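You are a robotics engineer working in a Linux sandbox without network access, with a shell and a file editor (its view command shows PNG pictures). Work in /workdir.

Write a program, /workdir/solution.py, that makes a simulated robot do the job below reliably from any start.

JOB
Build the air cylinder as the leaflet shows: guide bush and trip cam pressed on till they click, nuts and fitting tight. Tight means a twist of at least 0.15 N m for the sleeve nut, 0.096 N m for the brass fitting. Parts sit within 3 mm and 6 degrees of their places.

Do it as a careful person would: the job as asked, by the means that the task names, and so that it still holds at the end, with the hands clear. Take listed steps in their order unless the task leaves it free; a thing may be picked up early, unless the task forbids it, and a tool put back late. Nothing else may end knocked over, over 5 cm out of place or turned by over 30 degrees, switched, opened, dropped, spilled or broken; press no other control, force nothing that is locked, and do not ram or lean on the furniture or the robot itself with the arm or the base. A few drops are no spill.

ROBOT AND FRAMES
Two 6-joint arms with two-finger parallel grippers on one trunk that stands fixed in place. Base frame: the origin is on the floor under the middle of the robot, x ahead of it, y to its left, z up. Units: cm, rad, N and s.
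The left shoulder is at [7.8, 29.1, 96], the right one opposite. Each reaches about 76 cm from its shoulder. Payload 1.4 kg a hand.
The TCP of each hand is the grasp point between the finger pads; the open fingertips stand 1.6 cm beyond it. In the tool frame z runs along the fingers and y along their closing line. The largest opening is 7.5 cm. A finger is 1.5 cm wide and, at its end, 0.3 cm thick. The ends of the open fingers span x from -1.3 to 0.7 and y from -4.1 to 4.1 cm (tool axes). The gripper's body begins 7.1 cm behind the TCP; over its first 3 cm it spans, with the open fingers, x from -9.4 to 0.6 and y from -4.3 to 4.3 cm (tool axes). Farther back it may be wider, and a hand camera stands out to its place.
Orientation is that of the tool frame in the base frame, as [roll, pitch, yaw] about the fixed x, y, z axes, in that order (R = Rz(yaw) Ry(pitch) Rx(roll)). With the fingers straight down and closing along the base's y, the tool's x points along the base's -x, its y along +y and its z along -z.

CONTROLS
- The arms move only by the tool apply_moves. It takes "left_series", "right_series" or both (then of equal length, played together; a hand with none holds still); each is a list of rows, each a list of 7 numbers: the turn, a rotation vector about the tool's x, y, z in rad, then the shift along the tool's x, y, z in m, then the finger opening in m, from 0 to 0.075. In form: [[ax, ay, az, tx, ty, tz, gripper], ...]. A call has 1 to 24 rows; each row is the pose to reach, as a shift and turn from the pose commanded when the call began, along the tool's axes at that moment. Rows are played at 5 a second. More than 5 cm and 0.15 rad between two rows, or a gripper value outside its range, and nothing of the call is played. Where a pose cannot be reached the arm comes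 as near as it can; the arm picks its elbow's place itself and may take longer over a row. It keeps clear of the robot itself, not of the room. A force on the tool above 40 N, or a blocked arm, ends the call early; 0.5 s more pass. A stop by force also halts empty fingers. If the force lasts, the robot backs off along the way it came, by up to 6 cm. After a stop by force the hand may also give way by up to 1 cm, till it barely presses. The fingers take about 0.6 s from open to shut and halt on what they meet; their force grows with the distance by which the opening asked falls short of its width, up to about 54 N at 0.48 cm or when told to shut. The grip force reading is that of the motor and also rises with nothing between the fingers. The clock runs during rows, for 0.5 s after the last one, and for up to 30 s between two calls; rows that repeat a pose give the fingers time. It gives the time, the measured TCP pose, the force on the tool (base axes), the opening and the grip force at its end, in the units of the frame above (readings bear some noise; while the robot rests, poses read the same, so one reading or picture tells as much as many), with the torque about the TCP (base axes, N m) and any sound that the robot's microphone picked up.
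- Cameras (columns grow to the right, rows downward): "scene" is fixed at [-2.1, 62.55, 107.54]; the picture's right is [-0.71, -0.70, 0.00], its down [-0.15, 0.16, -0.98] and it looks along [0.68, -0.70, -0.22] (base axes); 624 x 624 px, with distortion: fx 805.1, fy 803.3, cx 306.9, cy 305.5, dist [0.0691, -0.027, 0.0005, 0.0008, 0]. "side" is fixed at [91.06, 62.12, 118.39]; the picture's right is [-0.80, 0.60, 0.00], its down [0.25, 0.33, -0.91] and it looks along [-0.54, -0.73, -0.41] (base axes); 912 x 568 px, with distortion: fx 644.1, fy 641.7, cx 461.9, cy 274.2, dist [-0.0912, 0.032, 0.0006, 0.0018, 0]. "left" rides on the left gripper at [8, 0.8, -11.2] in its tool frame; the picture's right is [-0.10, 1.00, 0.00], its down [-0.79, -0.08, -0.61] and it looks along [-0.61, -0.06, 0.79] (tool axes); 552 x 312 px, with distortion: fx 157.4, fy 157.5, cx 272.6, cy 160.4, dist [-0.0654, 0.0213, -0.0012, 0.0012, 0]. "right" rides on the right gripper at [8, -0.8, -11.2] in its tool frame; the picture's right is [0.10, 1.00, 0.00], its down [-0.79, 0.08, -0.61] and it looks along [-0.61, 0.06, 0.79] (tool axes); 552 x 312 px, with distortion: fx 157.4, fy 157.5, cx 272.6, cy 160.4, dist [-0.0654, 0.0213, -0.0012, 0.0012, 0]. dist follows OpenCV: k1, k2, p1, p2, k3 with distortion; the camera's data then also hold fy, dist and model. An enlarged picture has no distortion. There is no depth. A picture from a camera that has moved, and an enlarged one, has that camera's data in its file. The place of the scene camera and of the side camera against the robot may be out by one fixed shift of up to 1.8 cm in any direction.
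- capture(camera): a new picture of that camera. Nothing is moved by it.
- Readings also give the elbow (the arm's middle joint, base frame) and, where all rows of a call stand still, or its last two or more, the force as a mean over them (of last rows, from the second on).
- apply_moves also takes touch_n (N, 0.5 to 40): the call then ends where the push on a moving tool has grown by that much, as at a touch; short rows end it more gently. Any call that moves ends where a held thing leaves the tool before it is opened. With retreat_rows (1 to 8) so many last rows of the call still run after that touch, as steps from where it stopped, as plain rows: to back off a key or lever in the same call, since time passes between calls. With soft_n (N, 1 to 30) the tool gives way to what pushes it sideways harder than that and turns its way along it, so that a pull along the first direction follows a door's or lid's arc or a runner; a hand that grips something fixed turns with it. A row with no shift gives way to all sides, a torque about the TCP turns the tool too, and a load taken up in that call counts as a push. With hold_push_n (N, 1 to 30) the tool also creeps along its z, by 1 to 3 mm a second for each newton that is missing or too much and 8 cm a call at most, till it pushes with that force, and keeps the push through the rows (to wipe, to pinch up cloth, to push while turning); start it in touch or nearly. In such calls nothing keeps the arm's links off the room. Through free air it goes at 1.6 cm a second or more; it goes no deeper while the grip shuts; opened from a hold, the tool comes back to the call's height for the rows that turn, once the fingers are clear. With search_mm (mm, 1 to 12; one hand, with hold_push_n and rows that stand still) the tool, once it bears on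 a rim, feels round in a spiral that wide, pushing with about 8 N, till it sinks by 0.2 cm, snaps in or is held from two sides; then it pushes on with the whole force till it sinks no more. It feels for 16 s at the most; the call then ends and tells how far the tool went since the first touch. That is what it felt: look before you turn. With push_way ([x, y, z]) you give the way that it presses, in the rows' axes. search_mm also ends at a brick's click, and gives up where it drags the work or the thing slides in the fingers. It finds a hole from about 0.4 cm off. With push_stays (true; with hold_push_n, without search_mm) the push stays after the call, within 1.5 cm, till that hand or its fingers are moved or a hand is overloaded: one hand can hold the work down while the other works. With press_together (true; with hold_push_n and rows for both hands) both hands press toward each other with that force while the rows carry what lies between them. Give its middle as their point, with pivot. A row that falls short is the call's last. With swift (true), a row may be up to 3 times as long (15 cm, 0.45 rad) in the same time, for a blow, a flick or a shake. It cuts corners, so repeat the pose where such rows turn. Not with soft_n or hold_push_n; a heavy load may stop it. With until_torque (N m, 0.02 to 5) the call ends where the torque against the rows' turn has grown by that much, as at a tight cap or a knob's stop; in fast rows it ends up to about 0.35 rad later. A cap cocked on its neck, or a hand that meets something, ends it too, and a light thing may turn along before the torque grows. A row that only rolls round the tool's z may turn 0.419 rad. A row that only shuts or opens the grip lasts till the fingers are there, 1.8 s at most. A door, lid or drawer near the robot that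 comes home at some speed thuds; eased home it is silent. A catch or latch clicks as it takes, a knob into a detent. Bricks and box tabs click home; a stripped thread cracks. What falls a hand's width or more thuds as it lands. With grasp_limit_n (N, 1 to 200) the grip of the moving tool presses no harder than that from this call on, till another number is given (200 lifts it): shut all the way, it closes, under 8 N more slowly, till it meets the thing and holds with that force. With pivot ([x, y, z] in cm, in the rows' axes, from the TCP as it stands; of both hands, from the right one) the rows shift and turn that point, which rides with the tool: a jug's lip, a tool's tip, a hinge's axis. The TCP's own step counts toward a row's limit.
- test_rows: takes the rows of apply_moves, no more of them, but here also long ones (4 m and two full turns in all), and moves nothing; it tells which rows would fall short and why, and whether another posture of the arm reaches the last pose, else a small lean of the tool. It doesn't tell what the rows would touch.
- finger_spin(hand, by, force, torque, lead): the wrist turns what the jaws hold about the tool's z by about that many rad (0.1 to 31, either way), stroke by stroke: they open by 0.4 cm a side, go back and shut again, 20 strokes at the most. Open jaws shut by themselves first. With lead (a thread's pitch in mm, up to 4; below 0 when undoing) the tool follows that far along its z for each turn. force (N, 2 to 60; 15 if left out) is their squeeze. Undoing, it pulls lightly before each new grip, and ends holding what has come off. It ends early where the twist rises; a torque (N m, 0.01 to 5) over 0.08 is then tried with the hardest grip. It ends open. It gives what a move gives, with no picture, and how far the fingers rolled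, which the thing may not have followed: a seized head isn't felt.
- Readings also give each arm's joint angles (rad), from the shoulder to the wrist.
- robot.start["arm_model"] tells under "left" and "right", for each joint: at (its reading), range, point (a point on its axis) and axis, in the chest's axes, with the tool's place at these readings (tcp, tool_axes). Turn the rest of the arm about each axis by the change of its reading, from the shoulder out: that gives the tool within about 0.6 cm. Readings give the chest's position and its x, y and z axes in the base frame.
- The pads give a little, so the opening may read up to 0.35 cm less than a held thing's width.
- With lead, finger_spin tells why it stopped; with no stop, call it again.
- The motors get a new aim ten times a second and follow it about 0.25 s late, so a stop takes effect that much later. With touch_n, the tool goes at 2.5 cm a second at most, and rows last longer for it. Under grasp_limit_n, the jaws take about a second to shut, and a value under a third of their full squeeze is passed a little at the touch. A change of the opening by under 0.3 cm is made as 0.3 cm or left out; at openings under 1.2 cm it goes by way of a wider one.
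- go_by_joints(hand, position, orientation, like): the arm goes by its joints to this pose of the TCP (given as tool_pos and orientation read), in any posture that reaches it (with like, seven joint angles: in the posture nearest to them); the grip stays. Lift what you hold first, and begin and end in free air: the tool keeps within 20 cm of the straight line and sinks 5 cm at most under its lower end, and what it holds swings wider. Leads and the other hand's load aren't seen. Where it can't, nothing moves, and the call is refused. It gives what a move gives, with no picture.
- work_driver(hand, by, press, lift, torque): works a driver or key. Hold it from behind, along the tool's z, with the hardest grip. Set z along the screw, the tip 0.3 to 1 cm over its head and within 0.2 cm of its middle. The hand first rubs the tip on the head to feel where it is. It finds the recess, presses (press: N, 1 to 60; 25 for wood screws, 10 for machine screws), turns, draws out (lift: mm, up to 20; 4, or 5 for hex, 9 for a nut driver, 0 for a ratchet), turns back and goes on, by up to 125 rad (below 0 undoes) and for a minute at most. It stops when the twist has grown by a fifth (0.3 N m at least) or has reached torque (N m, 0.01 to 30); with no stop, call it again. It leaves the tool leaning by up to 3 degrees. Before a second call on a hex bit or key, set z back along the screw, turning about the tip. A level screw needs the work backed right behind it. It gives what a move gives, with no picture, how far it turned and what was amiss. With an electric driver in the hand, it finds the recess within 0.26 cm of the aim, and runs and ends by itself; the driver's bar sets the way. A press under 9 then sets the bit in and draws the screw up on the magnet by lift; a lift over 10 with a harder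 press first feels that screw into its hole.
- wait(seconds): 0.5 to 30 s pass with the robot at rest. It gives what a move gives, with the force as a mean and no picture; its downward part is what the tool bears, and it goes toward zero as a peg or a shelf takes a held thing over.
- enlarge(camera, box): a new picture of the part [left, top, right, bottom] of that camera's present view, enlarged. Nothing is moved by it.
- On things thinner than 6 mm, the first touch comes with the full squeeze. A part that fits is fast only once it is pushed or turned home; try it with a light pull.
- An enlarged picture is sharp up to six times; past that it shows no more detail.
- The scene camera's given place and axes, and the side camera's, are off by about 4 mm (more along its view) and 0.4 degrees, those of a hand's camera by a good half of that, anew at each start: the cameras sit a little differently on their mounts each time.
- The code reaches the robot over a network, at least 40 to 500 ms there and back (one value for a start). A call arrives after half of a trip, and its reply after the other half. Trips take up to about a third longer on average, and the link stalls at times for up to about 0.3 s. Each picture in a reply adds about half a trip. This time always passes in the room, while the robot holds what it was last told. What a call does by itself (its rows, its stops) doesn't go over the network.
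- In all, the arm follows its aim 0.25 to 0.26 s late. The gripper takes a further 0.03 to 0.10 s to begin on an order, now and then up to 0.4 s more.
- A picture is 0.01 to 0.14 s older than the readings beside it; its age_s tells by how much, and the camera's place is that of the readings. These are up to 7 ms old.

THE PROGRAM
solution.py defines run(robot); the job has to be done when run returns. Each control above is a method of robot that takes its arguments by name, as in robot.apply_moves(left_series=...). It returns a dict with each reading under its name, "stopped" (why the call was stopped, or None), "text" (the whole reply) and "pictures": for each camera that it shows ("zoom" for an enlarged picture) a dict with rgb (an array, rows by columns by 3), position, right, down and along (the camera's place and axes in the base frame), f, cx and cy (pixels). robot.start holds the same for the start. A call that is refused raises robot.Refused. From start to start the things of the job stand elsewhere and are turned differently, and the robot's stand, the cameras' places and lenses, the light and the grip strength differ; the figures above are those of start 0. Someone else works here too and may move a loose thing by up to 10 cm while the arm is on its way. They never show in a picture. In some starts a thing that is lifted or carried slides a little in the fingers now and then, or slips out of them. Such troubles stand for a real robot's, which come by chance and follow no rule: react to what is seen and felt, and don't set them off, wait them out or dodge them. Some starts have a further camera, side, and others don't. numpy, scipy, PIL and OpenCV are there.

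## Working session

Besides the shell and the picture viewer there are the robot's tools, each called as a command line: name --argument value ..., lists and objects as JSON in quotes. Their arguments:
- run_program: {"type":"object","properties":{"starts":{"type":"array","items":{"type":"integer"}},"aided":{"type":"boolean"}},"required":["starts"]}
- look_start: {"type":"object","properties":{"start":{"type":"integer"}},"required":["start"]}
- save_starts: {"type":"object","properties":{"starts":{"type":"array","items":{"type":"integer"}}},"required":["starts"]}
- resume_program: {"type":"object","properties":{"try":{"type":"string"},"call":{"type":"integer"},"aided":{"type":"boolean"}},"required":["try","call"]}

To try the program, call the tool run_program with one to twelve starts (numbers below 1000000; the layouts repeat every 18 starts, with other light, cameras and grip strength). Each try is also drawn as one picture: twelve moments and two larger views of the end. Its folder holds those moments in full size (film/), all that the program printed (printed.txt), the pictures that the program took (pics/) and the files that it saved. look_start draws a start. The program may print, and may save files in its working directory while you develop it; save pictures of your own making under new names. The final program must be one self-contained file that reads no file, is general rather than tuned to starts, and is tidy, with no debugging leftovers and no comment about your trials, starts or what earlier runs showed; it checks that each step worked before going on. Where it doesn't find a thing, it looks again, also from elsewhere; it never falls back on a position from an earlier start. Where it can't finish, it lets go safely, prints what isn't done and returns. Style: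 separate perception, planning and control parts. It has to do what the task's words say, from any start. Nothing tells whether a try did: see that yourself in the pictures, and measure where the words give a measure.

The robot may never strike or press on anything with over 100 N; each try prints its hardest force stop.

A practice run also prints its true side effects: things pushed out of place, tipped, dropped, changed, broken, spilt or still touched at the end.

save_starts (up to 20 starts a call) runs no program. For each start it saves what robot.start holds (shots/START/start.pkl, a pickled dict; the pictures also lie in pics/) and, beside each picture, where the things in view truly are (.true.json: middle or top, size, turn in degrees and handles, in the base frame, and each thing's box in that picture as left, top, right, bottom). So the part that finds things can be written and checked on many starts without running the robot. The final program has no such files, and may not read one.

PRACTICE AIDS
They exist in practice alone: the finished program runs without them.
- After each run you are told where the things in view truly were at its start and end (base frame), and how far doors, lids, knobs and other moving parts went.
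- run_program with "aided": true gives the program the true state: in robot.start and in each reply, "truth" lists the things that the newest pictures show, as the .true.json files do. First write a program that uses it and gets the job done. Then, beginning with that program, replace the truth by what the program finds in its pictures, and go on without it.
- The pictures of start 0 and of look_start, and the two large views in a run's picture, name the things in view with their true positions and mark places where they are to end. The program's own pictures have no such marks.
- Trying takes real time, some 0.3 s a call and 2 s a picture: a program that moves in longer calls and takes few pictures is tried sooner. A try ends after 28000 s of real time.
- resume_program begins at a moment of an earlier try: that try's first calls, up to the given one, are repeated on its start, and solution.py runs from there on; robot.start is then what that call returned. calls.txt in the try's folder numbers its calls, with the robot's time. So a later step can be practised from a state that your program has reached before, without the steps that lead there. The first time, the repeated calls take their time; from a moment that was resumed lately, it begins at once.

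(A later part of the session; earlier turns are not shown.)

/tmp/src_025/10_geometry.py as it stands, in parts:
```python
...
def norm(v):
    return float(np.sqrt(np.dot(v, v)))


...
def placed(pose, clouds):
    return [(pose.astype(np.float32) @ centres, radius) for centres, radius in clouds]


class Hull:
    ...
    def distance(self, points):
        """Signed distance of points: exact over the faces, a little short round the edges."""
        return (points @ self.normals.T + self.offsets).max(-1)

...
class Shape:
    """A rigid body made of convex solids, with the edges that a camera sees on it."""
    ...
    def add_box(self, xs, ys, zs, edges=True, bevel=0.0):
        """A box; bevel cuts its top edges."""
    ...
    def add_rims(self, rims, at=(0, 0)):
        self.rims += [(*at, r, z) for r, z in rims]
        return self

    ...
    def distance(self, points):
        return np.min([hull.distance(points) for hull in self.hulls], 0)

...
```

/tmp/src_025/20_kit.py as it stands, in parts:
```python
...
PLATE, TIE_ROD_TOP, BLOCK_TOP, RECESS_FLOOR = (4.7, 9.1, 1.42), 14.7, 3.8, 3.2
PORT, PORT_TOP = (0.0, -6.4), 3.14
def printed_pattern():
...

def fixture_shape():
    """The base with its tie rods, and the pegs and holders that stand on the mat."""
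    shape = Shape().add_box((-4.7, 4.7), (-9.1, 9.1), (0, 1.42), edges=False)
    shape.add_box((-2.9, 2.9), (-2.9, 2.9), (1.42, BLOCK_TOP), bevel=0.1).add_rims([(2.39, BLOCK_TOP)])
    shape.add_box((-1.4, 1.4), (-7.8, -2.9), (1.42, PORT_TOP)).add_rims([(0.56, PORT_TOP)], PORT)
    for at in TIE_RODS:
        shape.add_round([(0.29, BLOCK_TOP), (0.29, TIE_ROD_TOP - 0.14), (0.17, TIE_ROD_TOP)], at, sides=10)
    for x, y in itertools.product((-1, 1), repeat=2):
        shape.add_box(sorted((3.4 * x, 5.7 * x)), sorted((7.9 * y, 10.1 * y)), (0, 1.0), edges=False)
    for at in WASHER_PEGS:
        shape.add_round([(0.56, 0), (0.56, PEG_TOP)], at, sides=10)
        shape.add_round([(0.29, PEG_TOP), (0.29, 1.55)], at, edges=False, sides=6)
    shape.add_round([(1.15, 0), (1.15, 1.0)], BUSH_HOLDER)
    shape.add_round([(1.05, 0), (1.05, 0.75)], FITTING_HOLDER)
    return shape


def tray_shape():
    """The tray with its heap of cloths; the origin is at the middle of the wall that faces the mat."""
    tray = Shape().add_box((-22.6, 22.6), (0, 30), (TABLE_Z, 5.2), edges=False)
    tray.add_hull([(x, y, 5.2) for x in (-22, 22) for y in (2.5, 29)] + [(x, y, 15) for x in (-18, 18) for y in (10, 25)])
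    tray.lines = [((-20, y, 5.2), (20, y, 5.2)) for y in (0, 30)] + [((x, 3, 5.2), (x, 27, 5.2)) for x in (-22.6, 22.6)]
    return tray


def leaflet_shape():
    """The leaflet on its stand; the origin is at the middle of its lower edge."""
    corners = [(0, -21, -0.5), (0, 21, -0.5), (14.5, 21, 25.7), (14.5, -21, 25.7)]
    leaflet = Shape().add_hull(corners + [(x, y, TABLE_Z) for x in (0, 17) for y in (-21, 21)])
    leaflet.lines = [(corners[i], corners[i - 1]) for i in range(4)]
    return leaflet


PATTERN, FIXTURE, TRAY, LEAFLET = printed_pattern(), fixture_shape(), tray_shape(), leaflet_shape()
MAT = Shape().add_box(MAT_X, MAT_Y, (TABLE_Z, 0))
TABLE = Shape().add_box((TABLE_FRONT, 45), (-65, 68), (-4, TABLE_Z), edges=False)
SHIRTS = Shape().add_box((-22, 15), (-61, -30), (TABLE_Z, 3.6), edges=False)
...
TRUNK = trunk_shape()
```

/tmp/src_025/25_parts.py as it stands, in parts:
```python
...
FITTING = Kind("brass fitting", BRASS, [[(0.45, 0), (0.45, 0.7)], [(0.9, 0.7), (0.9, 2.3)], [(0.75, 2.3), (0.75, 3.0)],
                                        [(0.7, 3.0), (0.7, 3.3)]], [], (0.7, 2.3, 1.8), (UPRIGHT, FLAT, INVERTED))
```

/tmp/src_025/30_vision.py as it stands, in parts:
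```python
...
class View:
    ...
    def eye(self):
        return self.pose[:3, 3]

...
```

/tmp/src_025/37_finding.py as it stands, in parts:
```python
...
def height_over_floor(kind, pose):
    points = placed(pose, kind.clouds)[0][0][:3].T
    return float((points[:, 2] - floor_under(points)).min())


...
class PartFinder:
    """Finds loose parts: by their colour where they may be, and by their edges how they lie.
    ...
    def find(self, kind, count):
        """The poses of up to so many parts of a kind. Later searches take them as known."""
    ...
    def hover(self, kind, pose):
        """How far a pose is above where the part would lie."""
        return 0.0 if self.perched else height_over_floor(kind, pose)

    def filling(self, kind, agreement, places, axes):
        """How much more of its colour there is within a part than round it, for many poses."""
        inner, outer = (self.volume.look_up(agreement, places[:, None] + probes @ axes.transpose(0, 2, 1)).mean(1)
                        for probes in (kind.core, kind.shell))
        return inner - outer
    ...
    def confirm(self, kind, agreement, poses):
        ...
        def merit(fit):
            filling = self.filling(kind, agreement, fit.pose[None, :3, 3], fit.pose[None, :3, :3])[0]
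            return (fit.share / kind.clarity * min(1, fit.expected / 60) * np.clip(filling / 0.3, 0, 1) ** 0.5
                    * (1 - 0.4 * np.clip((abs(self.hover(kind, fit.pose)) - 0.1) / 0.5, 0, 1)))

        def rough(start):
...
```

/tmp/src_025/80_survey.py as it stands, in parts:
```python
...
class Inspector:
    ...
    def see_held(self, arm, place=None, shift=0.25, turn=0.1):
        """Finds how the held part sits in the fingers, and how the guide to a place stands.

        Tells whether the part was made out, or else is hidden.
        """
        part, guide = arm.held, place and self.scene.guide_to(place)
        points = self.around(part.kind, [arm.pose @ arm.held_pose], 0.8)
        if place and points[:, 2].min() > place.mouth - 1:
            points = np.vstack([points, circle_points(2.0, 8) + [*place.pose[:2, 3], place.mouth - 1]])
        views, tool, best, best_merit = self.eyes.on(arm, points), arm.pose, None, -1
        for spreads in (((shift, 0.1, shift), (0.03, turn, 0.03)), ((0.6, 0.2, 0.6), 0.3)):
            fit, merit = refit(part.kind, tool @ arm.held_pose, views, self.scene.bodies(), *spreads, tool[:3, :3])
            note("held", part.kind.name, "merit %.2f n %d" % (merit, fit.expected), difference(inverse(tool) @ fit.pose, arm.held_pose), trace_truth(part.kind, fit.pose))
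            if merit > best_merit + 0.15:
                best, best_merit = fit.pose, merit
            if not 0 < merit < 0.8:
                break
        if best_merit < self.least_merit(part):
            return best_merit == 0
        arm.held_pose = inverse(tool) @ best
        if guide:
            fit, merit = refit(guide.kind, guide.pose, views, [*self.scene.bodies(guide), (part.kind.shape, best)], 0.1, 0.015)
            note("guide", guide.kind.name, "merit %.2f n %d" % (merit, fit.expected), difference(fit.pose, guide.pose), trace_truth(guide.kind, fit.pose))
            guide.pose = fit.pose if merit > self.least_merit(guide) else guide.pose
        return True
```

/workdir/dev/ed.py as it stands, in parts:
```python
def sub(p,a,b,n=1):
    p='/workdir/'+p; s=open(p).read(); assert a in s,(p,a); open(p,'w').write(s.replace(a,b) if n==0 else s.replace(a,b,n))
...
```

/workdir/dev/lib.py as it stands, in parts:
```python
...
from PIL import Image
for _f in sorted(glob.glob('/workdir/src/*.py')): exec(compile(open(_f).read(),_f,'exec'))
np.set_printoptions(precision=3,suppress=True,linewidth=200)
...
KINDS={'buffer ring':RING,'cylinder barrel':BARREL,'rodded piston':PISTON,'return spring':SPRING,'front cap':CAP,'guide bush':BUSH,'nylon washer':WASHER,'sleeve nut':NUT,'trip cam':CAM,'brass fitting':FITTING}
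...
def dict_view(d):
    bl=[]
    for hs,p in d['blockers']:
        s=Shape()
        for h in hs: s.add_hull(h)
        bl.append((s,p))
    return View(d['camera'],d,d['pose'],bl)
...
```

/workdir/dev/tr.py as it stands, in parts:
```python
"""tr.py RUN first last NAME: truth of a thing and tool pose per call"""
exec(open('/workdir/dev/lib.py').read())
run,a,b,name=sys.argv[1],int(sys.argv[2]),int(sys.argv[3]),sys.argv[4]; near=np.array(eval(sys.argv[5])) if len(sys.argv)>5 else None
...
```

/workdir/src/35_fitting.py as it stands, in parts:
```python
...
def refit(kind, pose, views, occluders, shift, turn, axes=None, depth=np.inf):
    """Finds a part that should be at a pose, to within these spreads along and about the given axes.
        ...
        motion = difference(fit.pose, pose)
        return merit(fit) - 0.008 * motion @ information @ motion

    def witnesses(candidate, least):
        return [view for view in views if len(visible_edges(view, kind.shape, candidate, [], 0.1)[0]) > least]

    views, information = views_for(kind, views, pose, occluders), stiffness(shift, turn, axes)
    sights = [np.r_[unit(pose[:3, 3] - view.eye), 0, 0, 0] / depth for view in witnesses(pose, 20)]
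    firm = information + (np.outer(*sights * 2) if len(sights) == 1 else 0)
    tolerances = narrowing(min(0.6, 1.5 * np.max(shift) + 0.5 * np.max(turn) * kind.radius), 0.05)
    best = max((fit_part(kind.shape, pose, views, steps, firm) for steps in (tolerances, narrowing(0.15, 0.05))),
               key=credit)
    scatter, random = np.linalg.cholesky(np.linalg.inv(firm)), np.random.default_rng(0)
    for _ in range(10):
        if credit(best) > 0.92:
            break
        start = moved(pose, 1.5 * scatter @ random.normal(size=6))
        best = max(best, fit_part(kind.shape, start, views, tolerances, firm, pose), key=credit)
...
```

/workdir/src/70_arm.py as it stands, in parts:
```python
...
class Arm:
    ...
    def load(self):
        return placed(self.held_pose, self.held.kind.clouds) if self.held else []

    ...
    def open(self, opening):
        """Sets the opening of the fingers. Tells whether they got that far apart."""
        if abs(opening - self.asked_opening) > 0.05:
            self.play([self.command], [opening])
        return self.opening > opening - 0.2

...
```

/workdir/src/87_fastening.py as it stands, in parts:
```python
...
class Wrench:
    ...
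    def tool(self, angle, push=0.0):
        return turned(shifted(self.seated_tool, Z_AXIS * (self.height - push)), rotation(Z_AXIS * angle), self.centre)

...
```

```bash
cd /workdir && cat src/60_grasps.py src/62_turning.py
```

```text
# =============================================================================================
# Planning: grips, and the way of a part from where it lies to its place
# =============================================================================================

PAD = Hull(np.array([(x, y, z) for z, back, front, _, _ in FINGER_SECTIONS[:2] for x in (back, front) for y in (-9, 9)]))
PAD_POINTS = ((-0.05, 0, 1.15), (-0.35, 0, 0.7))
FINGER_CORNERS = np.array([(x, side * outer, z) for z, back, front, _, outer in FINGER_SECTIONS
                           for x in (back, front) for side in (-1, 1)])
PALM_CORNERS = Hull(np.vstack([hull.corners for shape in (PALM, camera_arm_shape(0.8), camera_arm_shape(-0.8))
                               for hull in shape.hulls])).corners


def grips_across(kind, low, high, width):
    """Poses of the tool that grip a part across its axis between two heights, each with its cost."""
    line, needed = np.outer(np.linspace(low, high, 60), Z_AXIS), min(high - low, 1.2)
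    levels = [level for index, level in enumerate(np.arange(high + 0.25, low - 0.3, -min(0.25, needed / 4)))
              if min(high - level, level - low) < 0.8 or index % 5 == 0]
    part = Obstacles([(kind.shape, np.eye(4))])
    for lean, level, pad in itertools.product(kind.leans, levels, PAD_POINTS):
        axes = tool_axes(0, lean)
        pose = frame(Z_AXIS * level - axes @ pad, axes)
        contact = (PAD.distance(transform(inverse(pose), line)) < -0.08).mean() * (high - low)
        if (contact > min(0.5, 0.7 * needed) and part.clearance(placed(pose, [ArmBody.PALM_CLOUD]), 0.6) > 0.5
                and part.clearance(ArmBody.finger_clouds(pose, width + 0.7), 0.2) > 0.1):
            yield pose, 1.5 * max(0, 1 - contact / needed) + 0.15 * (pad[2] > 1)


@functools.cache
def grips_of(kind, makeshift=False):
    """Poses of the tool in a part's frame, up to a spin about its axis, and how poorly each holds it.

    The makeshift ones take a part by its knob, or else askew.
    """
    grips = list(grips_across(kind, *kind.band, kind.width))
    if FLAT in kind.rests and kind.height < FULL_OPENING - 1.2:
        ends = [rotation(X_AXIS * side * np.pi / 2) for side in (-1, 1)]
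        grips += [(frame(-axes @ pad, axes), 1.0) for axes in ends for pad in PAD_POINTS]
    if makeshift and kind.round:
        grips += [(turned(pose, rotation(X_AXIS * skew), Z_AXIS * transform(pose, PAD_POINTS[1])), cost + 2 + 5 * abs(skew))
                  for pose, cost in grips for skew in (-0.4, -0.2, 0.2, 0.4)]
    if makeshift and kind.knob:
        grips += [(frame(axes=rotation(Z_AXIS * spin)) @ pose, cost + 2) for pose, cost in grips_across(kind, *kind.knob)
                  for spin in kind.SPINS[kind.SPINS < kind.spins[1]]]
    return tuple(map(np.array, zip(*grips)))


def grip_width(kind, grips):
    """How wide a part is between the fingers, for one or many poses of the tool in its frame."""
    across = kind.width
    if kind.knob:
        band = (np.outer(np.linspace(*kind.band, 5), Z_AXIS) - grips[..., None, :3, 3]) @ grips[..., :3, :3]
        across = np.where(PAD.distance(band.reshape(-1, 3)).reshape(band.shape[:-1]).min(-1) < 0, across, kind.knob[2])
    return np.where(np.abs(grips[..., 2, 1]) > 0.7, kind.height, across)


def levelled(kind, pose):
    """The same pose of a round part, spun so that its y axis is level."""
    if not kind.round:
        return pose
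    axis = pose[:3, 2]
    tilt, azimuth = np.arccos(np.clip(axis[2], -1, 1)), np.arctan2(axis[1], axis[0])
    return frame(pose[:3, 3], rotation(Z_AXIS * azimuth) @ rotation(Y_AXIS * tilt))


class Hold:
    """How an arm holds a part at a station: the tool's pose, the opening with which the hand comes and
    goes, and how far it rises straight up from there."""

    def __init__(self, station, arm, tool, opening, rise, cost):
        self.station, self.arm, self.tool = station, arm, tool
        self.opening, self.rise, self.cost = opening, rise, cost
        self.width = station.width_for(tool)

    @property
    def top(self):
        return shifted(self.tool, Z_AXIS * self.rise)


def dislike(arm, tools):
    """The cost of tool poses that are much like those in which an arm has failed before."""
    costs = np.zeros(tools.shape[:-2])
    for pose in arm.shunned:
        near = np.linalg.norm(tools[..., :3, 3] - pose[:3, 3], axis=-1) < 3
        costs += near * 4 * np.maximum((tools[..., :3, :3] * pose[:3, :3]).sum((-1, -2)) - 2.6, 0)
    return costs


def is_free(arm, tool, opening, room, gap, leeway=0.06):
    """Whether an arm reaches a pose of the tool and keeps a gap to the room there."""
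    angles = arm.kinematics.rough_angles(tool)
    return (arm.kinematics.leeway(angles) > leeway
            and room.clearance(arm.body.clouds(angles, opening, pose=tool), gap + 0.1, gap) > gap)


class Station:
    """A pose in which a part is taken up or let go, with the holds that the arms have on it there.

    place is the Place that the pose leads to, if any.
    """

    FLOOR_GAP, LEAST_GAP, FREE_GAP = 0.17, 0.12, 1.5

    def __init__(self, kind, pose, arms, room, grips, least_rise=2.5, cost=0.0, place=None):
        self.kind, self.pose, self.arms, self.room = kind, pose, arms, room
        self.least_rise, self.place, self.part = least_rise, place, Obstacles([(kind.shape, pose)])
        self.grips, self.holds, self.load_gaps = grips, {}, {}
        self.spun = np.array([pose @ frame(axes=rotation(Z_AXIS * spin)) for spin in kind.spins])
        all_tools = self.spun @ grips[:, None]
        self.guesses = np.full((len(arms), *all_tools.shape[:2]), np.inf, np.float32)
        free = all_tools[..., 2, 2] < 0.3
        tools, halves = all_tools[free], (grip_width(kind, grips)[:, None] * free)[free, None, None] / 2 + 0.5
        fingers = FINGER_CORNERS + halves * np.sign(FINGER_CORNERS) * Y_AXIS
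        gaps = []
        for corners, gap in ((fingers, self.FLOOR_GAP), (PALM_CORNERS, 0.7)):
            corners = tools[:, None, :3, 3] + corners @ tools[:, :3, :3].transpose(0, 2, 1)
            gaps.append((corners[..., 2] - floor_under(corners)).min(1) - gap)
        free[free] = np.minimum(*gaps) > 0
        tools = all_tools[free]
        for guesses, arm in zip(self.guesses, arms):
            leeway = np.min([arm.kinematics.leeway(arm.kinematics.rough_angles(frame(Z_AXIS * rise) @ tools))
                             for rise in (0, least_rise + 0.5)], 0)
            guesses[free] = cost + leeway_cost(leeway - 0.02) + 0.3 * (1 + tools[:, 2, 2]) + dislike(arm, tools)
        self.costs = self.guesses.min(2)

    def hold(self, arm_index, grip):
        """The best hold of one arm with one grip, or None. costs is exact for it from then on."""
        if (arm_index, grip) not in self.holds:
            guesses, best = self.guesses[arm_index, grip], None
            for spin in np.argsort(guesses):
                if guesses[spin] >= (best.cost - 0.1 if best else np.inf):
                    break
                hold = self.examine(self.arms[arm_index], self.spun[spin] @ self.grips[grip], float(guesses[spin]))
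                best = hold if hold and (not best or hold.cost < best.cost) else best
            self.holds[arm_index, grip], self.costs[arm_index, grip] = best, best.cost if best else np.inf
        return self.holds[arm_index, grip]

    def width_for(self, tool):
        return float(grip_width(self.kind, inverse(self.pose) @ tool))

    def examine(self, arm, tool, cost):
        width = self.width_for(tool)
        gap = self.room.clearance(arm.body.hand_clouds(tool, width), 0.7, self.LEAST_GAP)
        for play, penalty in ((0.7, 0), (0.35, 0.4)) if gap > self.LEAST_GAP else ():
            opening = min(width + 2 * play, FULL_OPENING)
            way = self.way_up(arm, tool, opening)
            if way and all(arm.body.clears_trunk(shifted(tool, Z_AXIS * way[0] * share), opening) for share in (0, 0.5, 1)):
                rise, least, last = way
                eye = (shifted(tool, Z_AXIS * rise) @ arm.mount)[:3, 3]
                cost += 1.5 * hidden_by(self.room.bodies, self.kind.crown(self.pose), eye).mean()
                return Hold(self, arm, tool, opening, rise,
                            cost + penalty + 2.5 * (0.7 - min(gap, least)) + 1.5 * max(0, self.FREE_GAP - last))
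        return None

    def load_gap(self, rise):
        """The gap between the room and the part, once that has risen by so much."""
        if rise not in self.load_gaps:
            load = placed(shifted(self.pose, Z_AXIS * rise), self.kind.clouds)
            self.load_gaps[rise] = self.room.clearance(load, self.FREE_GAP, -9)
        return self.load_gaps[rise]

    def way_up(self, arm, tool, opening):
        """How far the hand rises till it is free, the least gap on the way and the gap at its end; or None."""
        least, way = 0.7, None
        for rise in sorted({0, 1.2, 2.5, *(self.least_rise + np.array([0, 1.5, 3, 5, 7.5, 10, 13]))}):
            pose = shifted(tool, Z_AXIS * rise)
            angles = arm.kinematics.rough_angles(pose)
            if arm.kinematics.leeway(angles) < 0.06 or self.load_gap(rise) < min(0, self.load_gap(0)) - 0.3:
                break
            clouds = arm.body.clouds(angles, opening, pose=pose)
            gap, past_part = (body.clearance(clouds, self.FREE_GAP + 0.1, self.LEAST_GAP) for body in (self.room, self.part))
            if min(gap, past_part) < self.LEAST_GAP:
                break
            least = min(least, gap)
            if rise >= self.least_rise:
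                last = min(gap, past_part + 0.4, self.load_gap(rise))
                way = (rise, least, last) if not way or last > way[2] + 0.1 else way
                if last >= self.FREE_GAP:
                    break
        return way


def cheapest_holds(stations, grip_costs):
    """The cheapest holds with one arm and one grip at all of the stations, and their cost."""
    best = np.inf, None
    while True:
        totals = sum(station.costs for station in stations) + grip_costs
        choice = np.unravel_index(totals.argmin(), totals.shape)
        if totals[choice] >= best[0] - 0.15:
            return best
        if all(station.hold(*choice) for station in stations[::-1]):
            holds = [station.hold(*choice) for station in stations]
            best = min(best, (sum(hold.cost for hold in holds) + grip_costs[choice[1]], holds), key=lambda pair: pair[0])


def lie_alike(kind, pose, station):
    """Whether a part at a pose would gain next to nothing by being set down on the mat at a station."""
    likeness = pose[:3, 2] @ station.pose[:3, 2]
    return (kind.round and not station.place and norm((pose - station.pose)[:3, 3]) < 1.0
            and (abs(likeness) if kind.reversible else likeness) > 0.985)


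class Carriage:
    """Plans how a part gets to its place, if need be by setting it down and taking it anew."""

    REGRIP_COST, GRAZE = 3.0, 0.25

    def __init__(self, place, arms, bodies):
        """Fingers that let the spring go have to stay well over the barrel's mouth, or they would open into it."""
        over_mouth = [(shape, shifted(pose, Z_AXIS * 0.3)) for shape, pose in bodies
                      if shape is BARREL.shape and place.kind is SPRING]
        self.place, self.kind, self.arms, self.room = place, place.kind, arms, Obstacles(bodies + over_mouth)

    def goals(self, arms, grips):
        drops = [drop for drop in (0, 0.3, 0.6, 0.9, 1.5, 2.2, 2.9, 3.6) if drop <= self.place.drop]
        return [Station(self.kind, shifted(self.place.rest, Z_AXIS * drop), arms, self.room, grips,
                        max(2.5, self.place.depth + 1.5 - drop), 0.8 * drop, self.place) for drop in drops]

    def free_spots(self, count):
        """Places on the mat, well apart, with the most room round them."""
        spots = grid(np.arange(MAT_X[0] + 4, MAT_X[1] - 3, 1.5), np.arange(MAT_Y[0] + 4, MAT_Y[1] - 3, 1.5))
        columns = [cloud([spot + Z_AXIS * z for z in (0.6, 4, 8)]) for spot in spots]
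        room, chosen = np.array([self.room.clearance([(column, 0)], 7.0) for column in columns]), []
        while len(chosen) < count and room.max() > min(self.kind.radius, 4.0) + 1.2:
            chosen.append(spots[room.argmax()])
            room[np.linalg.norm(spots - chosen[-1], axis=1) < 9] = 0
        return chosen

    def rests(self, arms, grips, makeshift=False):
        """Stations on the mat. In a makeshift one, a part that was upside down is let go so as to topple over."""
        stations, tilts = [], self.kind.rests + (FLAT + 0.35,) * (makeshift and INVERTED in self.kind.rests)
        for spot, rest in itertools.product(self.free_spots(6), tilts):
            lying = 0 < rest < np.pi
            for azimuth in self.kind.SPINS[::2] if lying else [0] if self.kind.round else self.kind.SPINS[:6:2]:
                pose = on_floor(self.kind, frame(spot, rotation(Z_AXIS * azimuth) @ rotation(Y_AXIS * rest)))
                corners = transform(pose, self.kind.corners)
                footing = np.linalg.norm(corners[corners[:, 2] < 0.05] - spot, axis=1).max()
                if not floor_under(corners).any() and self.room.clearance(placed(pose, self.kind.clouds), 1.1) > 1:
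                    cost = 0.1 if lying else max(0.0, 0.3 * self.kind.height / footing - 0.7)
                    lift = Z_AXIS * self.GRAZE * (self.kind is WASHER)
                    stations.append(Station(self.kind, shifted(pose, lift), arms, self.room, grips, cost=cost))
        if self.kind is RING:
            stations.append(Station(RING, RING.standing(0, PORT[1] + 0.2, PORT_TOP), arms, self.room, grips))
        return stations

    def first_move(self, pose):
        """The holds with which to take the part from a pose and to set it down, or None.

        Where there is no other way, the first is planned as if the part lay a little higher, so that
        the fingertips will graze what it lies on; and at last makeshift grips are tried.
        """
        flips = [np.eye(4), FLIP][:1 + self.kind.reversible]
        for lift, makeshift in ((0, False), (self.GRAZE, False), (self.GRAZE, True)):
            grips, grip_costs = grips_of(self.kind, makeshift)
            goals = self.goals(self.arms, grips)
            starts = [Station(self.kind, shifted(levelled(self.kind, pose @ flip), Z_AXIS * lift), self.arms,
                              self.room, grips) for flip in flips]
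            cost, holds = self.search(starts, [], goals, grip_costs)
            if cost > self.REGRIP_COST + 1.5:
                cost, holds = self.search(starts, self.rests(self.arms, grips, makeshift), goals, grip_costs)
            if holds and (lift or not lie_alike(self.kind, pose, holds[1].station)):
                note("PLAN", self.kind.name, "%.1f" % cost, *map(describe, holds))
                return holds
        return None

    def spills(self, arms, grips):
        """Stations from which a held part is let fall a little way onto the mat, however it sits in the fingers."""
        stations = []
        for spot, azimuth, tilt in itertools.product(self.free_spots(3), (-0.8, 0, 0.8), (0.2, 0.6)):
            pose = frame(spot, tool_axes(azimuth, tilt) @ grips[0, :3, :3].T)
            lift = max(0.3 - height_over_floor(self.kind, pose), 2.2 - (pose @ grips[0])[2, 3])
            stations.append(Station(self.kind, shifted(pose, Z_AXIS * lift), arms, self.room, grips))
        return stations

    def from_hand(self, arm, to_place):
        """The hold with which to set down what an arm holds: in its place if it may be, else on the mat; or None."""
        grips = inverse(arm.held_pose)[None]
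        for stations in (self.goals, self.rests, self.spills)[not to_place:]:
            holds = list(filter(None, (station.hold(0, 0) for station in stations([arm], grips))))
            if holds:
                note("FROM HAND", self.kind.name, stations.__name__, describe(min(holds, key=lambda hold: hold.cost)))
                return min(holds, key=lambda hold: hold.cost)
        return None

    def search(self, starts, rests, goals, grip_costs):
        """Shortest way through the stations; a step is examined only once it lies on the best way."""
        stations, steps = starts + rests + goals, {}
        first_rest, first_goal = len(starts), len(starts + rests)
        lengths = np.full((len(stations),) * 2, np.inf)
        while True:
            costs = np.array([station.costs for station in stations])
            for a in range(first_rest if steps else first_goal):
                lengths[a, first_rest:] = (costs[a] + costs[first_rest:] + grip_costs).min((1, 2))
            lengths[:first_goal, first_goal:] = (costs[:first_goal, None] + costs[first_goal:] + grip_costs).min((2, 3))
            for step, (cost, _) in steps.items():
                lengths[step] = cost
            totals, before, _ = dijkstra(lengths + self.REGRIP_COST, indices=range(first_rest),
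                                         return_predecessors=True, min_only=True)
            way = [first_goal + int(totals[first_goal:].argmin())]
            if totals[way[0]] > 4 * self.REGRIP_COST + 15:
                return np.inf, None
            while before[way[0]] >= 0:
                way.insert(0, before[way[0]])
            unknown = [step for step in zip(way, way[1:]) if step not in steps]
            if not unknown:
                trace_way(self, [steps[step][1] for step in zip(way, way[1:])])
                return totals[way[-1]] - self.REGRIP_COST, steps[way[0], way[1]][1]
            a, b = unknown[0] if unknown[0][0] < first_rest else unknown[-1]
            steps[a, b] = cheapest_holds([stations[a], stations[b]], grip_costs)


# =============================================================================================
# Planning: pressing and screwing
# =============================================================================================

def fingertip_hold(kind, pose, height, arms, bodies):
    """The most upright hold on an upright part, with the fingertips' lowest corners at a height by its axis; or None."""
    leans, point = np.radians(np.arange(-40, 66, 5)), Z_AXIS * (height - pose[2, 3])
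    _, back, front, _, _ = FINGER_SECTIONS[0]
    corners = [(np.interp(lean, (-0.05, 0.05), (back, front)), 0, FINGERTIP) for lean in leans]
    grips = np.array([frame(point, tool_axes(0, lean)) @ inverse(frame(corner)) for lean, corner in zip(leans, corners)])
    holds = cheapest_holds([Station(kind, frame(pose[:3, 3]), arms, Obstacles(bodies), grips)], 4 * np.abs(leans))[1]
    return holds and holds[0]


def pressing_hold(place, arms, bodies):
    """A hold whose fingertips stand just over a part that rests in its place, or None."""
    return fingertip_hold(place.kind, place.rest, place.rest[2, 3] + place.kind.height / 2 + 0.3, arms, bodies)


def pinching_hold(spring, arms, bodies):
    """A hold on the end of the spring that stands out of the barrel, whose rim the fingertips will graze; or None."""
    return fingertip_hold(SPRING, shifted(spring.pose, Z_AXIS * 0.2), BARREL_TOP + 0.22, arms, bodies)


def longest_run(flags):
    """The indices of the longest run of true flags round a circle."""
    order = (np.arange(len(flags)) + np.argmin(flags)) % len(flags)
    return max((list(run) for flag, run in itertools.groupby(order, key=flags.__getitem__) if flag), key=len, default=[])


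class Stroke:
    """A way to screw a part on: the hold to come and go by, the opening between the grips, and the
    angles about the part's axis, from the hold, at which the tool starts and ends."""

    PLAY, GAP, MOST_YAW, SHORT = 0.45, 0.2, 1.25, 0.6

    def __init__(self, hold, start, end):
        self.hold, self.start, self.end = hold, start, end
        self.opening = hold.width + 2 * self.PLAY


def best_stroke(place, height, arms, bodies, steady=True):
    """The longest stroke with a firm grip on a part that stands up to a height above its place, or None.

    Postures in which an arm isn't steady are used only where the stroke would else be very short.
    """
    kind, room, (grips, grip_costs) = place.kind, Obstacles(bodies), grips_of(place.kind)
    grips, grip_costs = grips[grip_costs < 0.45], grip_costs[grip_costs < 0.45]
    seat = Station(kind, place.pose, arms, room, grips, least_rise=height - 0.5)
    entry = Station(kind, shifted(place.pose, Z_AXIS * height), arms, room, grips[:1])
    opening, step, all_tools = kind.width + 2 * Stroke.PLAY, kind.spins[1], seat.spun @ grips[:, None]

    def suits(arm, tools):
        angles = arm.kinematics.rough_angles(tools)
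        return (np.abs(angles[..., 4]) < Stroke.MOST_YAW) & (angles[..., 2] > steady * arm.kinematics.steady_elbow)

    reached = np.isfinite(seat.guesses) & np.array([suits(arm, all_tools) for arm in arms])
    weights = np.array([1 / (1 + grip_costs + 0.5 * dislike(arm, all_tools).max(1)) for arm in arms])

    def widened(hold, angle, way):
        for _ in range(3):
            tool = turned(hold.tool, rotation(Z_AXIS * (angle + way * step / 4)), place.pose[:3, 3])
            if suits(hold.arm, tool) and all(is_free(hold.arm, shifted(tool, -Z_AXIS * sink), opening, room, Stroke.GAP)
                                             for sink in (0, height)):
                angle += way * step / 4
        return angle

    best, best_worth, hopes = None, 0.0, reached.sum(2) * weights
    for choice in zip(*np.unravel_index(np.argsort(-hopes, axis=None), hopes.shape)):
        if hopes[choice] <= best_worth * 1.05:
            break
        arm, tools = arms[choice[0]], all_tools[choice[1]]
        run = longest_run([flag and is_free(arm, tool, opening, room, Stroke.GAP)
                           for flag, tool in zip(reached[choice], tools)])
        if len(run) > 1 and len(run) * weights[choice] > best_worth:
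            for index in np.argsort(np.abs(np.arange(len(run)) - len(run) / 2)):
                hold = entry.examine(arm, shifted(tools[run[index]], Z_AXIS * height), 0)
                if hold:
                    best, best_worth = (hold, (len(run) - 1 - index) * step, -index * step), len(run) * weights[choice]
                    break
    stroke = best and Stroke(best[0], widened(best[0], best[1], 1), widened(best[0], best[2], -1))
    if steady and (not stroke or stroke.start - stroke.end < Stroke.SHORT):
        return best_stroke(place, height, arms, bodies, False) or stroke
    return stroke
```

```bash
cd /workdir; tail -2 /tmp/cmp.log; cat > /tmp/cmp2.py <<'EOF'
import pickle,numpy as np,collections
np.set_printoptions(precision=2,suppress=True,linewidth=200)
R=pickle.load(open('/tmp/cmp.pkl','rb')); G=collections.defaultdict(list)
for r in R:
    if not r['truth']: continue
    tr=min(r['truth'],key=lambda t:np.linalg.norm(t[0]-r['pose'][:3,3]))[0]
    pe=np.linalg.norm(r['pose'][:3,3]-tr)
    if pe>1.2: continue
    e={k:(np.linalg.norm(p[:3,3]-tr),m) for k,(p,m) in r['out'].items()}
    for k,v in e.items(): G[r['who'],k].append(v)
    for mode in ('all','hand'):
        if (mode,'old') in e and abs(e[mode,'old'][0]-e[mode,'new'][0])>(0.06 if mode=='all' else 9) or ((mode,'new') in e and mode=='hand' and e[mode,'new'][0]>e[mode,'old'][0]+0.05):
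            print(mode,r['run'],r['n'],r['who'],r['shift'],r['kind'],'prior %.2f'%pe,{k[1]:(round(float(v[0]),2),round(float(v[1]),2)) for k,v in e.items() if k[0]==mode})
for k in sorted(G):
    a=np.array(G[k]); print(k,len(a),'err %.3f >.25: %d merit %.2f  <.8: %d <.58: %d'%(a[:,0].mean(),(a[:,0]>.25).sum(),a[:,1].mean(),(a[:,1]<.8).sum(),(a[:,1]<.58).sum()))
EOF
sleep 120; python3 /tmp/cmp2.py
```

```text
Counter({('lying', 0.15): 522, ('lying', 0.25): 285, ('held', 0.15): 151, ('held', 0.1): 122, ('held', 0.3): 106, ('held', 0.25): 100, ('held', 0.6): 64, ('guide', 0.1): 53, ('lying', 0.45): 33, ('lying', 0.08): 10})
20 32.77357625961304
hand 025_start56 506 held 0.25 washer prior 0.17 {'old': (0.06, 0.99), 'new': (0.17, 0.98), 'new.05': (0.16, 0.99)}
all 023_start0 267 held 0.15 guide bush prior 0.82 {'old': (1.09, 0.26), 'new': (0.79, 0.25)}
all 025_start64 1207 held 0.25 brass fitting prior 0.14 {'old': (0.48, 0.99), 'new': (0.12, 1.01)}
hand 023_start11 178 held 0.15 piston prior 0.02 {'old': (0.04, 0.51), 'new': (0.1, 0.65), 'new.05': (0.05, 0.54)}
('guide', ('all', 'new')) 1 err 0.127 >.25: 0 merit 1.23  <.8: 0 <.58: 0
('guide', ('all', 'old')) 1 err 0.127 >.25: 0 merit 1.22  <.8: 0 <.58: 0
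('held', ('all', 'new')) 53 err 0.083 >.25: 2 merit 0.89  <.8: 18 <.58: 1
('held', ('all', 'old')) 53 err 0.096 >.25: 3 merit 0.89  <.8: 17 <.58: 1
('held', ('hand', 'new')) 47 err 0.104 >.25: 1 merit 0.93  <.8: 9 <.58: 1
('held', ('hand', 'new.05')) 47 err 0.113 >.25: 2 merit 0.95  <.8: 9 <.58: 2
('held', ('hand', 'old')) 47 err 0.220 >.25: 14 merit 0.97  <.8: 7 <.58: 2
('lying', ('all', 'new')) 60 err 0.118 >.25: 8 merit 0.82  <.8: 20 <.58: 8
('lying', ('all', 'old')) 60 err 0.118 >.25: 8 merit 0.82  <.8: 20 <.58: 8
```

```bash
cd /workdir && export OMP_NUM_THREADS=1 OPENBLAS_NUM_THREADS=1 && cat > /tmp/e2.py <<'EOF'
exec(open('/workdir/dev/ed.py').read())
sub('src/80_survey.py','''        for spreads in (((shift, 0.1, shift), (0.03, turn, 0.03)), ((0.6, 0.2, 0.6), 0.3)):
            fit, merit = refit(part.kind, tool @ arm.held_pose, views, self.scene.bodies(), *spreads, tool[:3, :3])
''','''        for shifts, turns, depth in (((shift, 0.1, shift), (0.03, turn, 0.03), 0.02), ((0.6, 0.2, 0.6), 0.3, np.inf)):
            fit, merit = refit(part.kind, tool @ arm.held_pose, views, self.scene.bodies(), shifts, turns,
                               tool[:3, :3], depth)
''')
sub('src/35_fitting.py','''    firm = information + (np.outer(*sights * 2) if len(sights) == 1 else 0)
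''','''    firm = information + np.outer(sights[0], sights[0]) if len(sights) == 1 else information
''')
sub('src/37_finding.py','''        return 0.0 if self.perched else height_over_floor(kind, pose)
''','''        return 0.0 if self.perched else height_over_floor(kind, pose)

    def sinking(self, kind, pose):
        """How deep a part that is to lie on the table would be sunk into the fixture's blocks."""
        return 0.0 if self.perched else -BLOCKS.distance(placed(pose, kind.clouds)[0][0][:3].T).min()
''')
sub('src/37_finding.py','''                    * (1 - 0.4 * np.clip((abs(self.hover(kind, fit.pose)) - 0.1) / 0.5, 0, 1)))
''','''                    * np.interp(abs(self.hover(kind, fit.pose)), (0.1, 0.6), (1, 0.6))
                    * np.interp(self.sinking(kind, fit.pose), (0.25, 0.6), (1, 0.4)))
''')
sub('src/20_kit.py','''def fixture_shape():
    """The base with its tie rods, and the pegs and holders that stand on the mat."""
    shape = Shape().add_box((-4.7, 4.7), (-9.1, 9.1), (0, 1.42), edges=False)
    shape.add_box((-2.9, 2.9), (-2.9, 2.9), (1.42, BLOCK_TOP), bevel=0.1).add_rims([(2.39, BLOCK_TOP)])
    shape.add_box((-1.4, 1.4), (-7.8, -2.9), (1.42, PORT_TOP)).add_rims([(0.56, PORT_TOP)], PORT)
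''','''def blocks_shape():
    """The base plate, with the block that takes the barrel and the one that holds the port."""
    shape = Shape().add_box((-4.7, 4.7), (-9.1, 9.1), (0, 1.42), edges=False)
    shape.add_box((-2.9, 2.9), (-2.9, 2.9), (1.42, BLOCK_TOP), bevel=0.1).add_rims([(2.39, BLOCK_TOP)])
    return shape.add_box((-1.4, 1.4), (-7.8, -2.9), (1.42, PORT_TOP)).add_rims([(0.56, PORT_TOP)], PORT)


def fixture_shape():
    """The base with its tie rods, and the pegs and holders that stand on the mat."""
    shape = blocks_shape()
''')
sub('src/20_kit.py','''PATTERN, FIXTURE, TRAY, LEAFLET = printed_pattern(), fixture_shape(), tray_shape(), leaflet_shape()
''','''PATTERN, BLOCKS, FIXTURE = printed_pattern(), blocks_shape(), fixture_shape()
TRAY, LEAFLET = tray_shape(), leaflet_shape()
''')
EOF
python3 /tmp/e2.py; cat > /tmp/perch.py <<'EOF'
exec(open('/workdir/dev/lib.py').read())
for f in sys.argv[1:]:
    d=pickle.load(open(f,'rb')); V=[dict_view(v) for v in d['views']]
    names={k.name:k for k in KINDS.values()}
    bodies=[(FIXTURE,np.eye(4)),(SHIRTS,np.eye(4)),*zip((TRUNK,TRAY,LEAFLET),d['room'][2:])]+[(names[n].shape,p) for n,p,pl in d['parts'] if pl]
    print(f,[(np.array(t['centre'])-d['origin'],t.get('tilt')) for t in d['truth'] if 'fitting' in t['name']])
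    print(PartFinder(V,bodies).find(FITTING,1)); print(PartFinder(V,bodies,True).find(FITTING,1))
EOF
ls runs/025_start64/survey*; python3 /tmp/perch.py runs/025_start64/survey_1275.pkl; python3 /tmp/cmp2.py
```

```text
runs/025_start64/survey_1275.pkl
runs/025_start64/survey_1333.pkl
runs/025_start64/survey_1396.pkl
runs/025_start64/survey_1470.pkl
runs/025_start64/survey_1549.pkl
runs/025_start64/survey_691.pkl
runs/025_start64/survey_1275.pkl [(array([ 0.4, -4.6,  4.1]), 90)]
find brass fitting False [(0.59, [0.4, -4.7, 4.0], [-0.0, 1.0, 0.0])]
[]
find brass fitting True [(0.96, [0.4, -4.7, 4.0], [-0.0, 1.0, 0.0])]
[array([[-0.006, -1.   , -0.001,  0.352],
       [ 0.014, -0.001,  1.   , -4.659],
       [-1.   ,  0.006,  0.014,  4.047],
       [ 0.   ,  0.   ,  0.   ,  1.   ]])]
hand 025_start56 506 held 0.25 washer prior 0.17 {'old': (0.06, 0.99), 'new': (0.17, 0.98), 'new.05': (0.16, 0.99)}
all 023_start0 267 held 0.15 guide bush prior 0.82 {'old': (1.09, 0.26), 'new': (0.79, 0.25)}
all 025_start64 1207 held 0.25 brass fitting prior 0.14 {'old': (0.48, 0.99), 'new': (0.12, 1.01)}
hand 023_start11 178 held 0.15 piston prior 0.02 {'old': (0.04, 0.51), 'new': (0.1, 0.65), 'new.05': (0.05, 0.54)}
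all 025_start71 1205 lying 0.15 brass fitting prior 0.21 {'old': (0.36, 0.44), 'new': (0.15, 0.41)}
hand 025_start60 401 held 0.25 washer prior 0.08 {'old': (0.11, 0.73), 'new': (0.18, 0.9), 'new.05': (0.1, 0.79)}
('guide', ('all', 'new')) 2 err 0.111 >.25: 0 merit 1.13  <.8: 0 <.58: 0
('guide', ('all', 'old')) 2 err 0.111 >.25: 0 merit 1.12  <.8: 0 <.58: 0
('held', ('all', 'new')) 76 err 0.081 >.25: 2 merit 0.90  <.8: 24 <.58: 1
('held', ('all', 'old')) 76 err 0.091 >.25: 3 merit 0.90  <.8: 24 <.58: 1
('held', ('hand', 'new')) 64 err 0.107 >.25: 1 merit 0.96  <.8: 10 <.58: 2
('held', ('hand', 'new.05')) 64 err 0.112 >.25: 3 merit 0.98  <.8: 11 <.58: 2
('held', ('hand', 'old')) 64 err 0.212 >.25: 17 merit 0.99  <.8: 8 <.58: 2
('lying', ('all', 'new')) 94 err 0.118 >.25: 12 merit 0.81  <.8: 37 <.58: 12
('lying', ('all', 'old')) 94 err 0.120 >.25: 13 merit 0.81  <.8: 37 <.58: 12
```

```bash
cd /workdir && pkill -f cmp.py; cat > dev/final.py <<'EOF'
import glob,re,ast,sys
text=''.join(open(f).read() for f in sorted(glob.glob('/workdir/src/*.py')))
lines=[l for l in text.split('\n') if not re.match(r'\s*(note|trace_\w+)\(',l)]
text='\n'.join(lines)
text=re.sub(r'\n+(# ={20,}\n# [^\n]*\n# ={20,})\n+',r'\n\n\n\1\n\n',text)
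text=re.sub(r'\n{4,}','\n\n\n',text).rstrip('\n')+'\n'
ast.parse(text)
open(sys.argv[1] if len(sys.argv)>1 else '/tmp/final.py','w').write(text)
print(len(text.split('\n')),'lines;',sum(len(l)>120 for l in text.split('\n')),'long')
EOF
python3 dev/final.py; python -m pyflakes /tmp/final.py; python -m pycodestyle --max-line-length=120 /tmp/final.py 2>&1 | head -5; grep -n '.\{121,\}' src/*.py | grep -v ':\s*note(' 
```

```text
2974 lines; 32 long
python3.13: No module named pycodestyle
src/20_kit.py:53:    tray.add_hull([(x, y, 5.2) for x in (-22, 22) for y in (2.5, 29)] + [(x, y, 15) for x in (-18, 18) for y in (10, 25)])
src/30_vision.py:238:        seen = np.array([sample(likeness, at) * view.shows(at) for view, likeness, at in zip(views, likenesses, pixels)])
src/37_finding.py:41:                colours[shown], seen[shown] = cv2.blur(view.rgb, (3, 3))[row, column] if view.focal[0] > 300 else view.rgb[row, column], True
src/37_finding.py:75:        return np.where(inside, values.take(cells @ np.array(values.strides, np.int32) // values.itemsize, mode="clip"), 0)
src/37_finding.py:151:        tilts = np.where(random.random(count) < 0.6, random.choice(kind.rests, count), np.arccos(random.uniform(-1, 1, count)))
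src/37_finding.py:152:        axes = Rotation.from_euler("ZYZ", np.c_[random.uniform(0, 7, count), tilts, random.uniform(0, 7, count)]).as_matrix()
src/37_finding.py:158:            turns = random.normal(size=(len(places) * tries, 3)) * spread * (0.6 / kind.radius if kind.radius > 3 else 0)
src/37_finding.py:179:                return fit_part(kind.shape, start.pose @ inverse(heart), views[:5], (1.0, 0.5, 0.25), loose, pixel_spacing=8)
src/37_finding.py:196:            nudges = [moved(best.pose, self.random.normal(size=6) * np.repeat([0.4, 0.7 / kind.radius], 3)) for _ in range(6)]
src/38_room.py:6:        return [marks for view in views for marks in body_marks(view, shape, pose, occluders, tolerance, pixel_spacing=12)]
src/38_room.py:8:    fits = sorted((align(guess, find_marks, (2.5, 1.5, 0.7), information) for guess in guesses), key=lambda fit: -fit.share)
src/38_room.py:21:                                      for y in (-6, -3, 0, 3, 6) for turn in (-0.12, 0, 0.12)], views, fixture, on_table)
src/50_kinematics.py:65:        return np.stack([azimuth, shoulder, np.where(cosine < 1, elbow, -cosine), pitch - shoulder - elbow, yaw, roll], -1)
src/60_grasps.py:7:PAD = Hull(np.array([(x, y, z) for z, back, front, _, _ in FINGER_SECTIONS[:2] for x in (back, front) for y in (-9, 9)]))
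src/60_grasps.py:41:        grips += [(turned(pose, rotation(X_AXIS * skew), Z_AXIS * transform(pose, PAD_POINTS[1])), cost + 2 + 5 * abs(skew))
src/60_grasps.py:44:        grips += [(frame(axes=rotation(Z_AXIS * spin)) @ pose, cost + 2) for pose, cost in grips_across(kind, *kind.knob)
src/60_grasps.py:148:            if way and all(arm.body.clears_trunk(shifted(tool, Z_AXIS * way[0] * share), opening) for share in (0, 0.5, 1)):
src/60_grasps.py:172:            gap, past_part = (body.clearance(clouds, self.FREE_GAP + 0.1, self.LEAST_GAP) for body in (self.room, self.part))
src/60_grasps.py:194:            best = min(best, (sum(hold.cost for hold in holds) + grip_costs[choice[1]], holds), key=lambda pair: pair[0])
src/62_turning.py:8:    """The most upright hold on an upright part, with the fingertips' lowest corners at a height by its axis; or None."""
src/62_turning.py:12:    grips = np.array([frame(point, tool_axes(0, lean)) @ inverse(frame(corner)) for lean, corner in zip(leans, corners)])
src/62_turning.py:30:    return max((list(run) for flag, run in itertools.groupby(order, key=flags.__getitem__) if flag), key=len, default=[])
src/70_arm.py:44:        self.follow(frame(self.reading("tool_pos"), Rotation.from_euler("xyz", self.reading("orientation")).as_matrix()))
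src/75_eyes.py:43:            picture = self.rig.call("enlarge", camera=camera, box=[int(round(edge)) for edge in box])["pictures"]["zoom"]
src/75_eyes.py:106:        doubt = 2.5 * Fit(camera, covariance, 0, 0).spread_at(camera[:3, 3] * [1, 1, 0] + 10 * camera[:3, 2] * [1, 1, 0])
src/80_survey.py:48:        angles = viewpoint(arm.body, arm.mount, np.atleast_2d(points), distance, direction, self.obstacles(arm), occluders)
src/80_survey.py:120:        """Finds where a part that was let go has come to rest. If that seems just beside its place, a second view decides."""
src/80_survey.py:148:            fit, merit = refit(guide.kind, guide.pose, views, [*self.scene.bodies(guide), (part.kind.shape, best)], 0.1, 0.015)
src/85_handling.py:97:        tool = carried_along(station.kind, hold.tool @ arm.held_pose, station.pose, 0.04 / station.kind.height) @ hold.tool
src/85_handling.py:166:            low = shifted(tool, spot + self.scene.guide_offset(place, place.mouth - mouth) - Z_AXIS * 0.2 * (place.travel > 0))
src/87_fastening.py:28:        """Poses on the way round to an angle, a step apart; closer where the joints would else be too fast to follow."""
src/90_job.py:142:            print("Not done:", "; ".join(words + f" ({count} times)" * (count > 1) for words, count in left.items()) + ".")
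python3.13: No module named pyflakes
```

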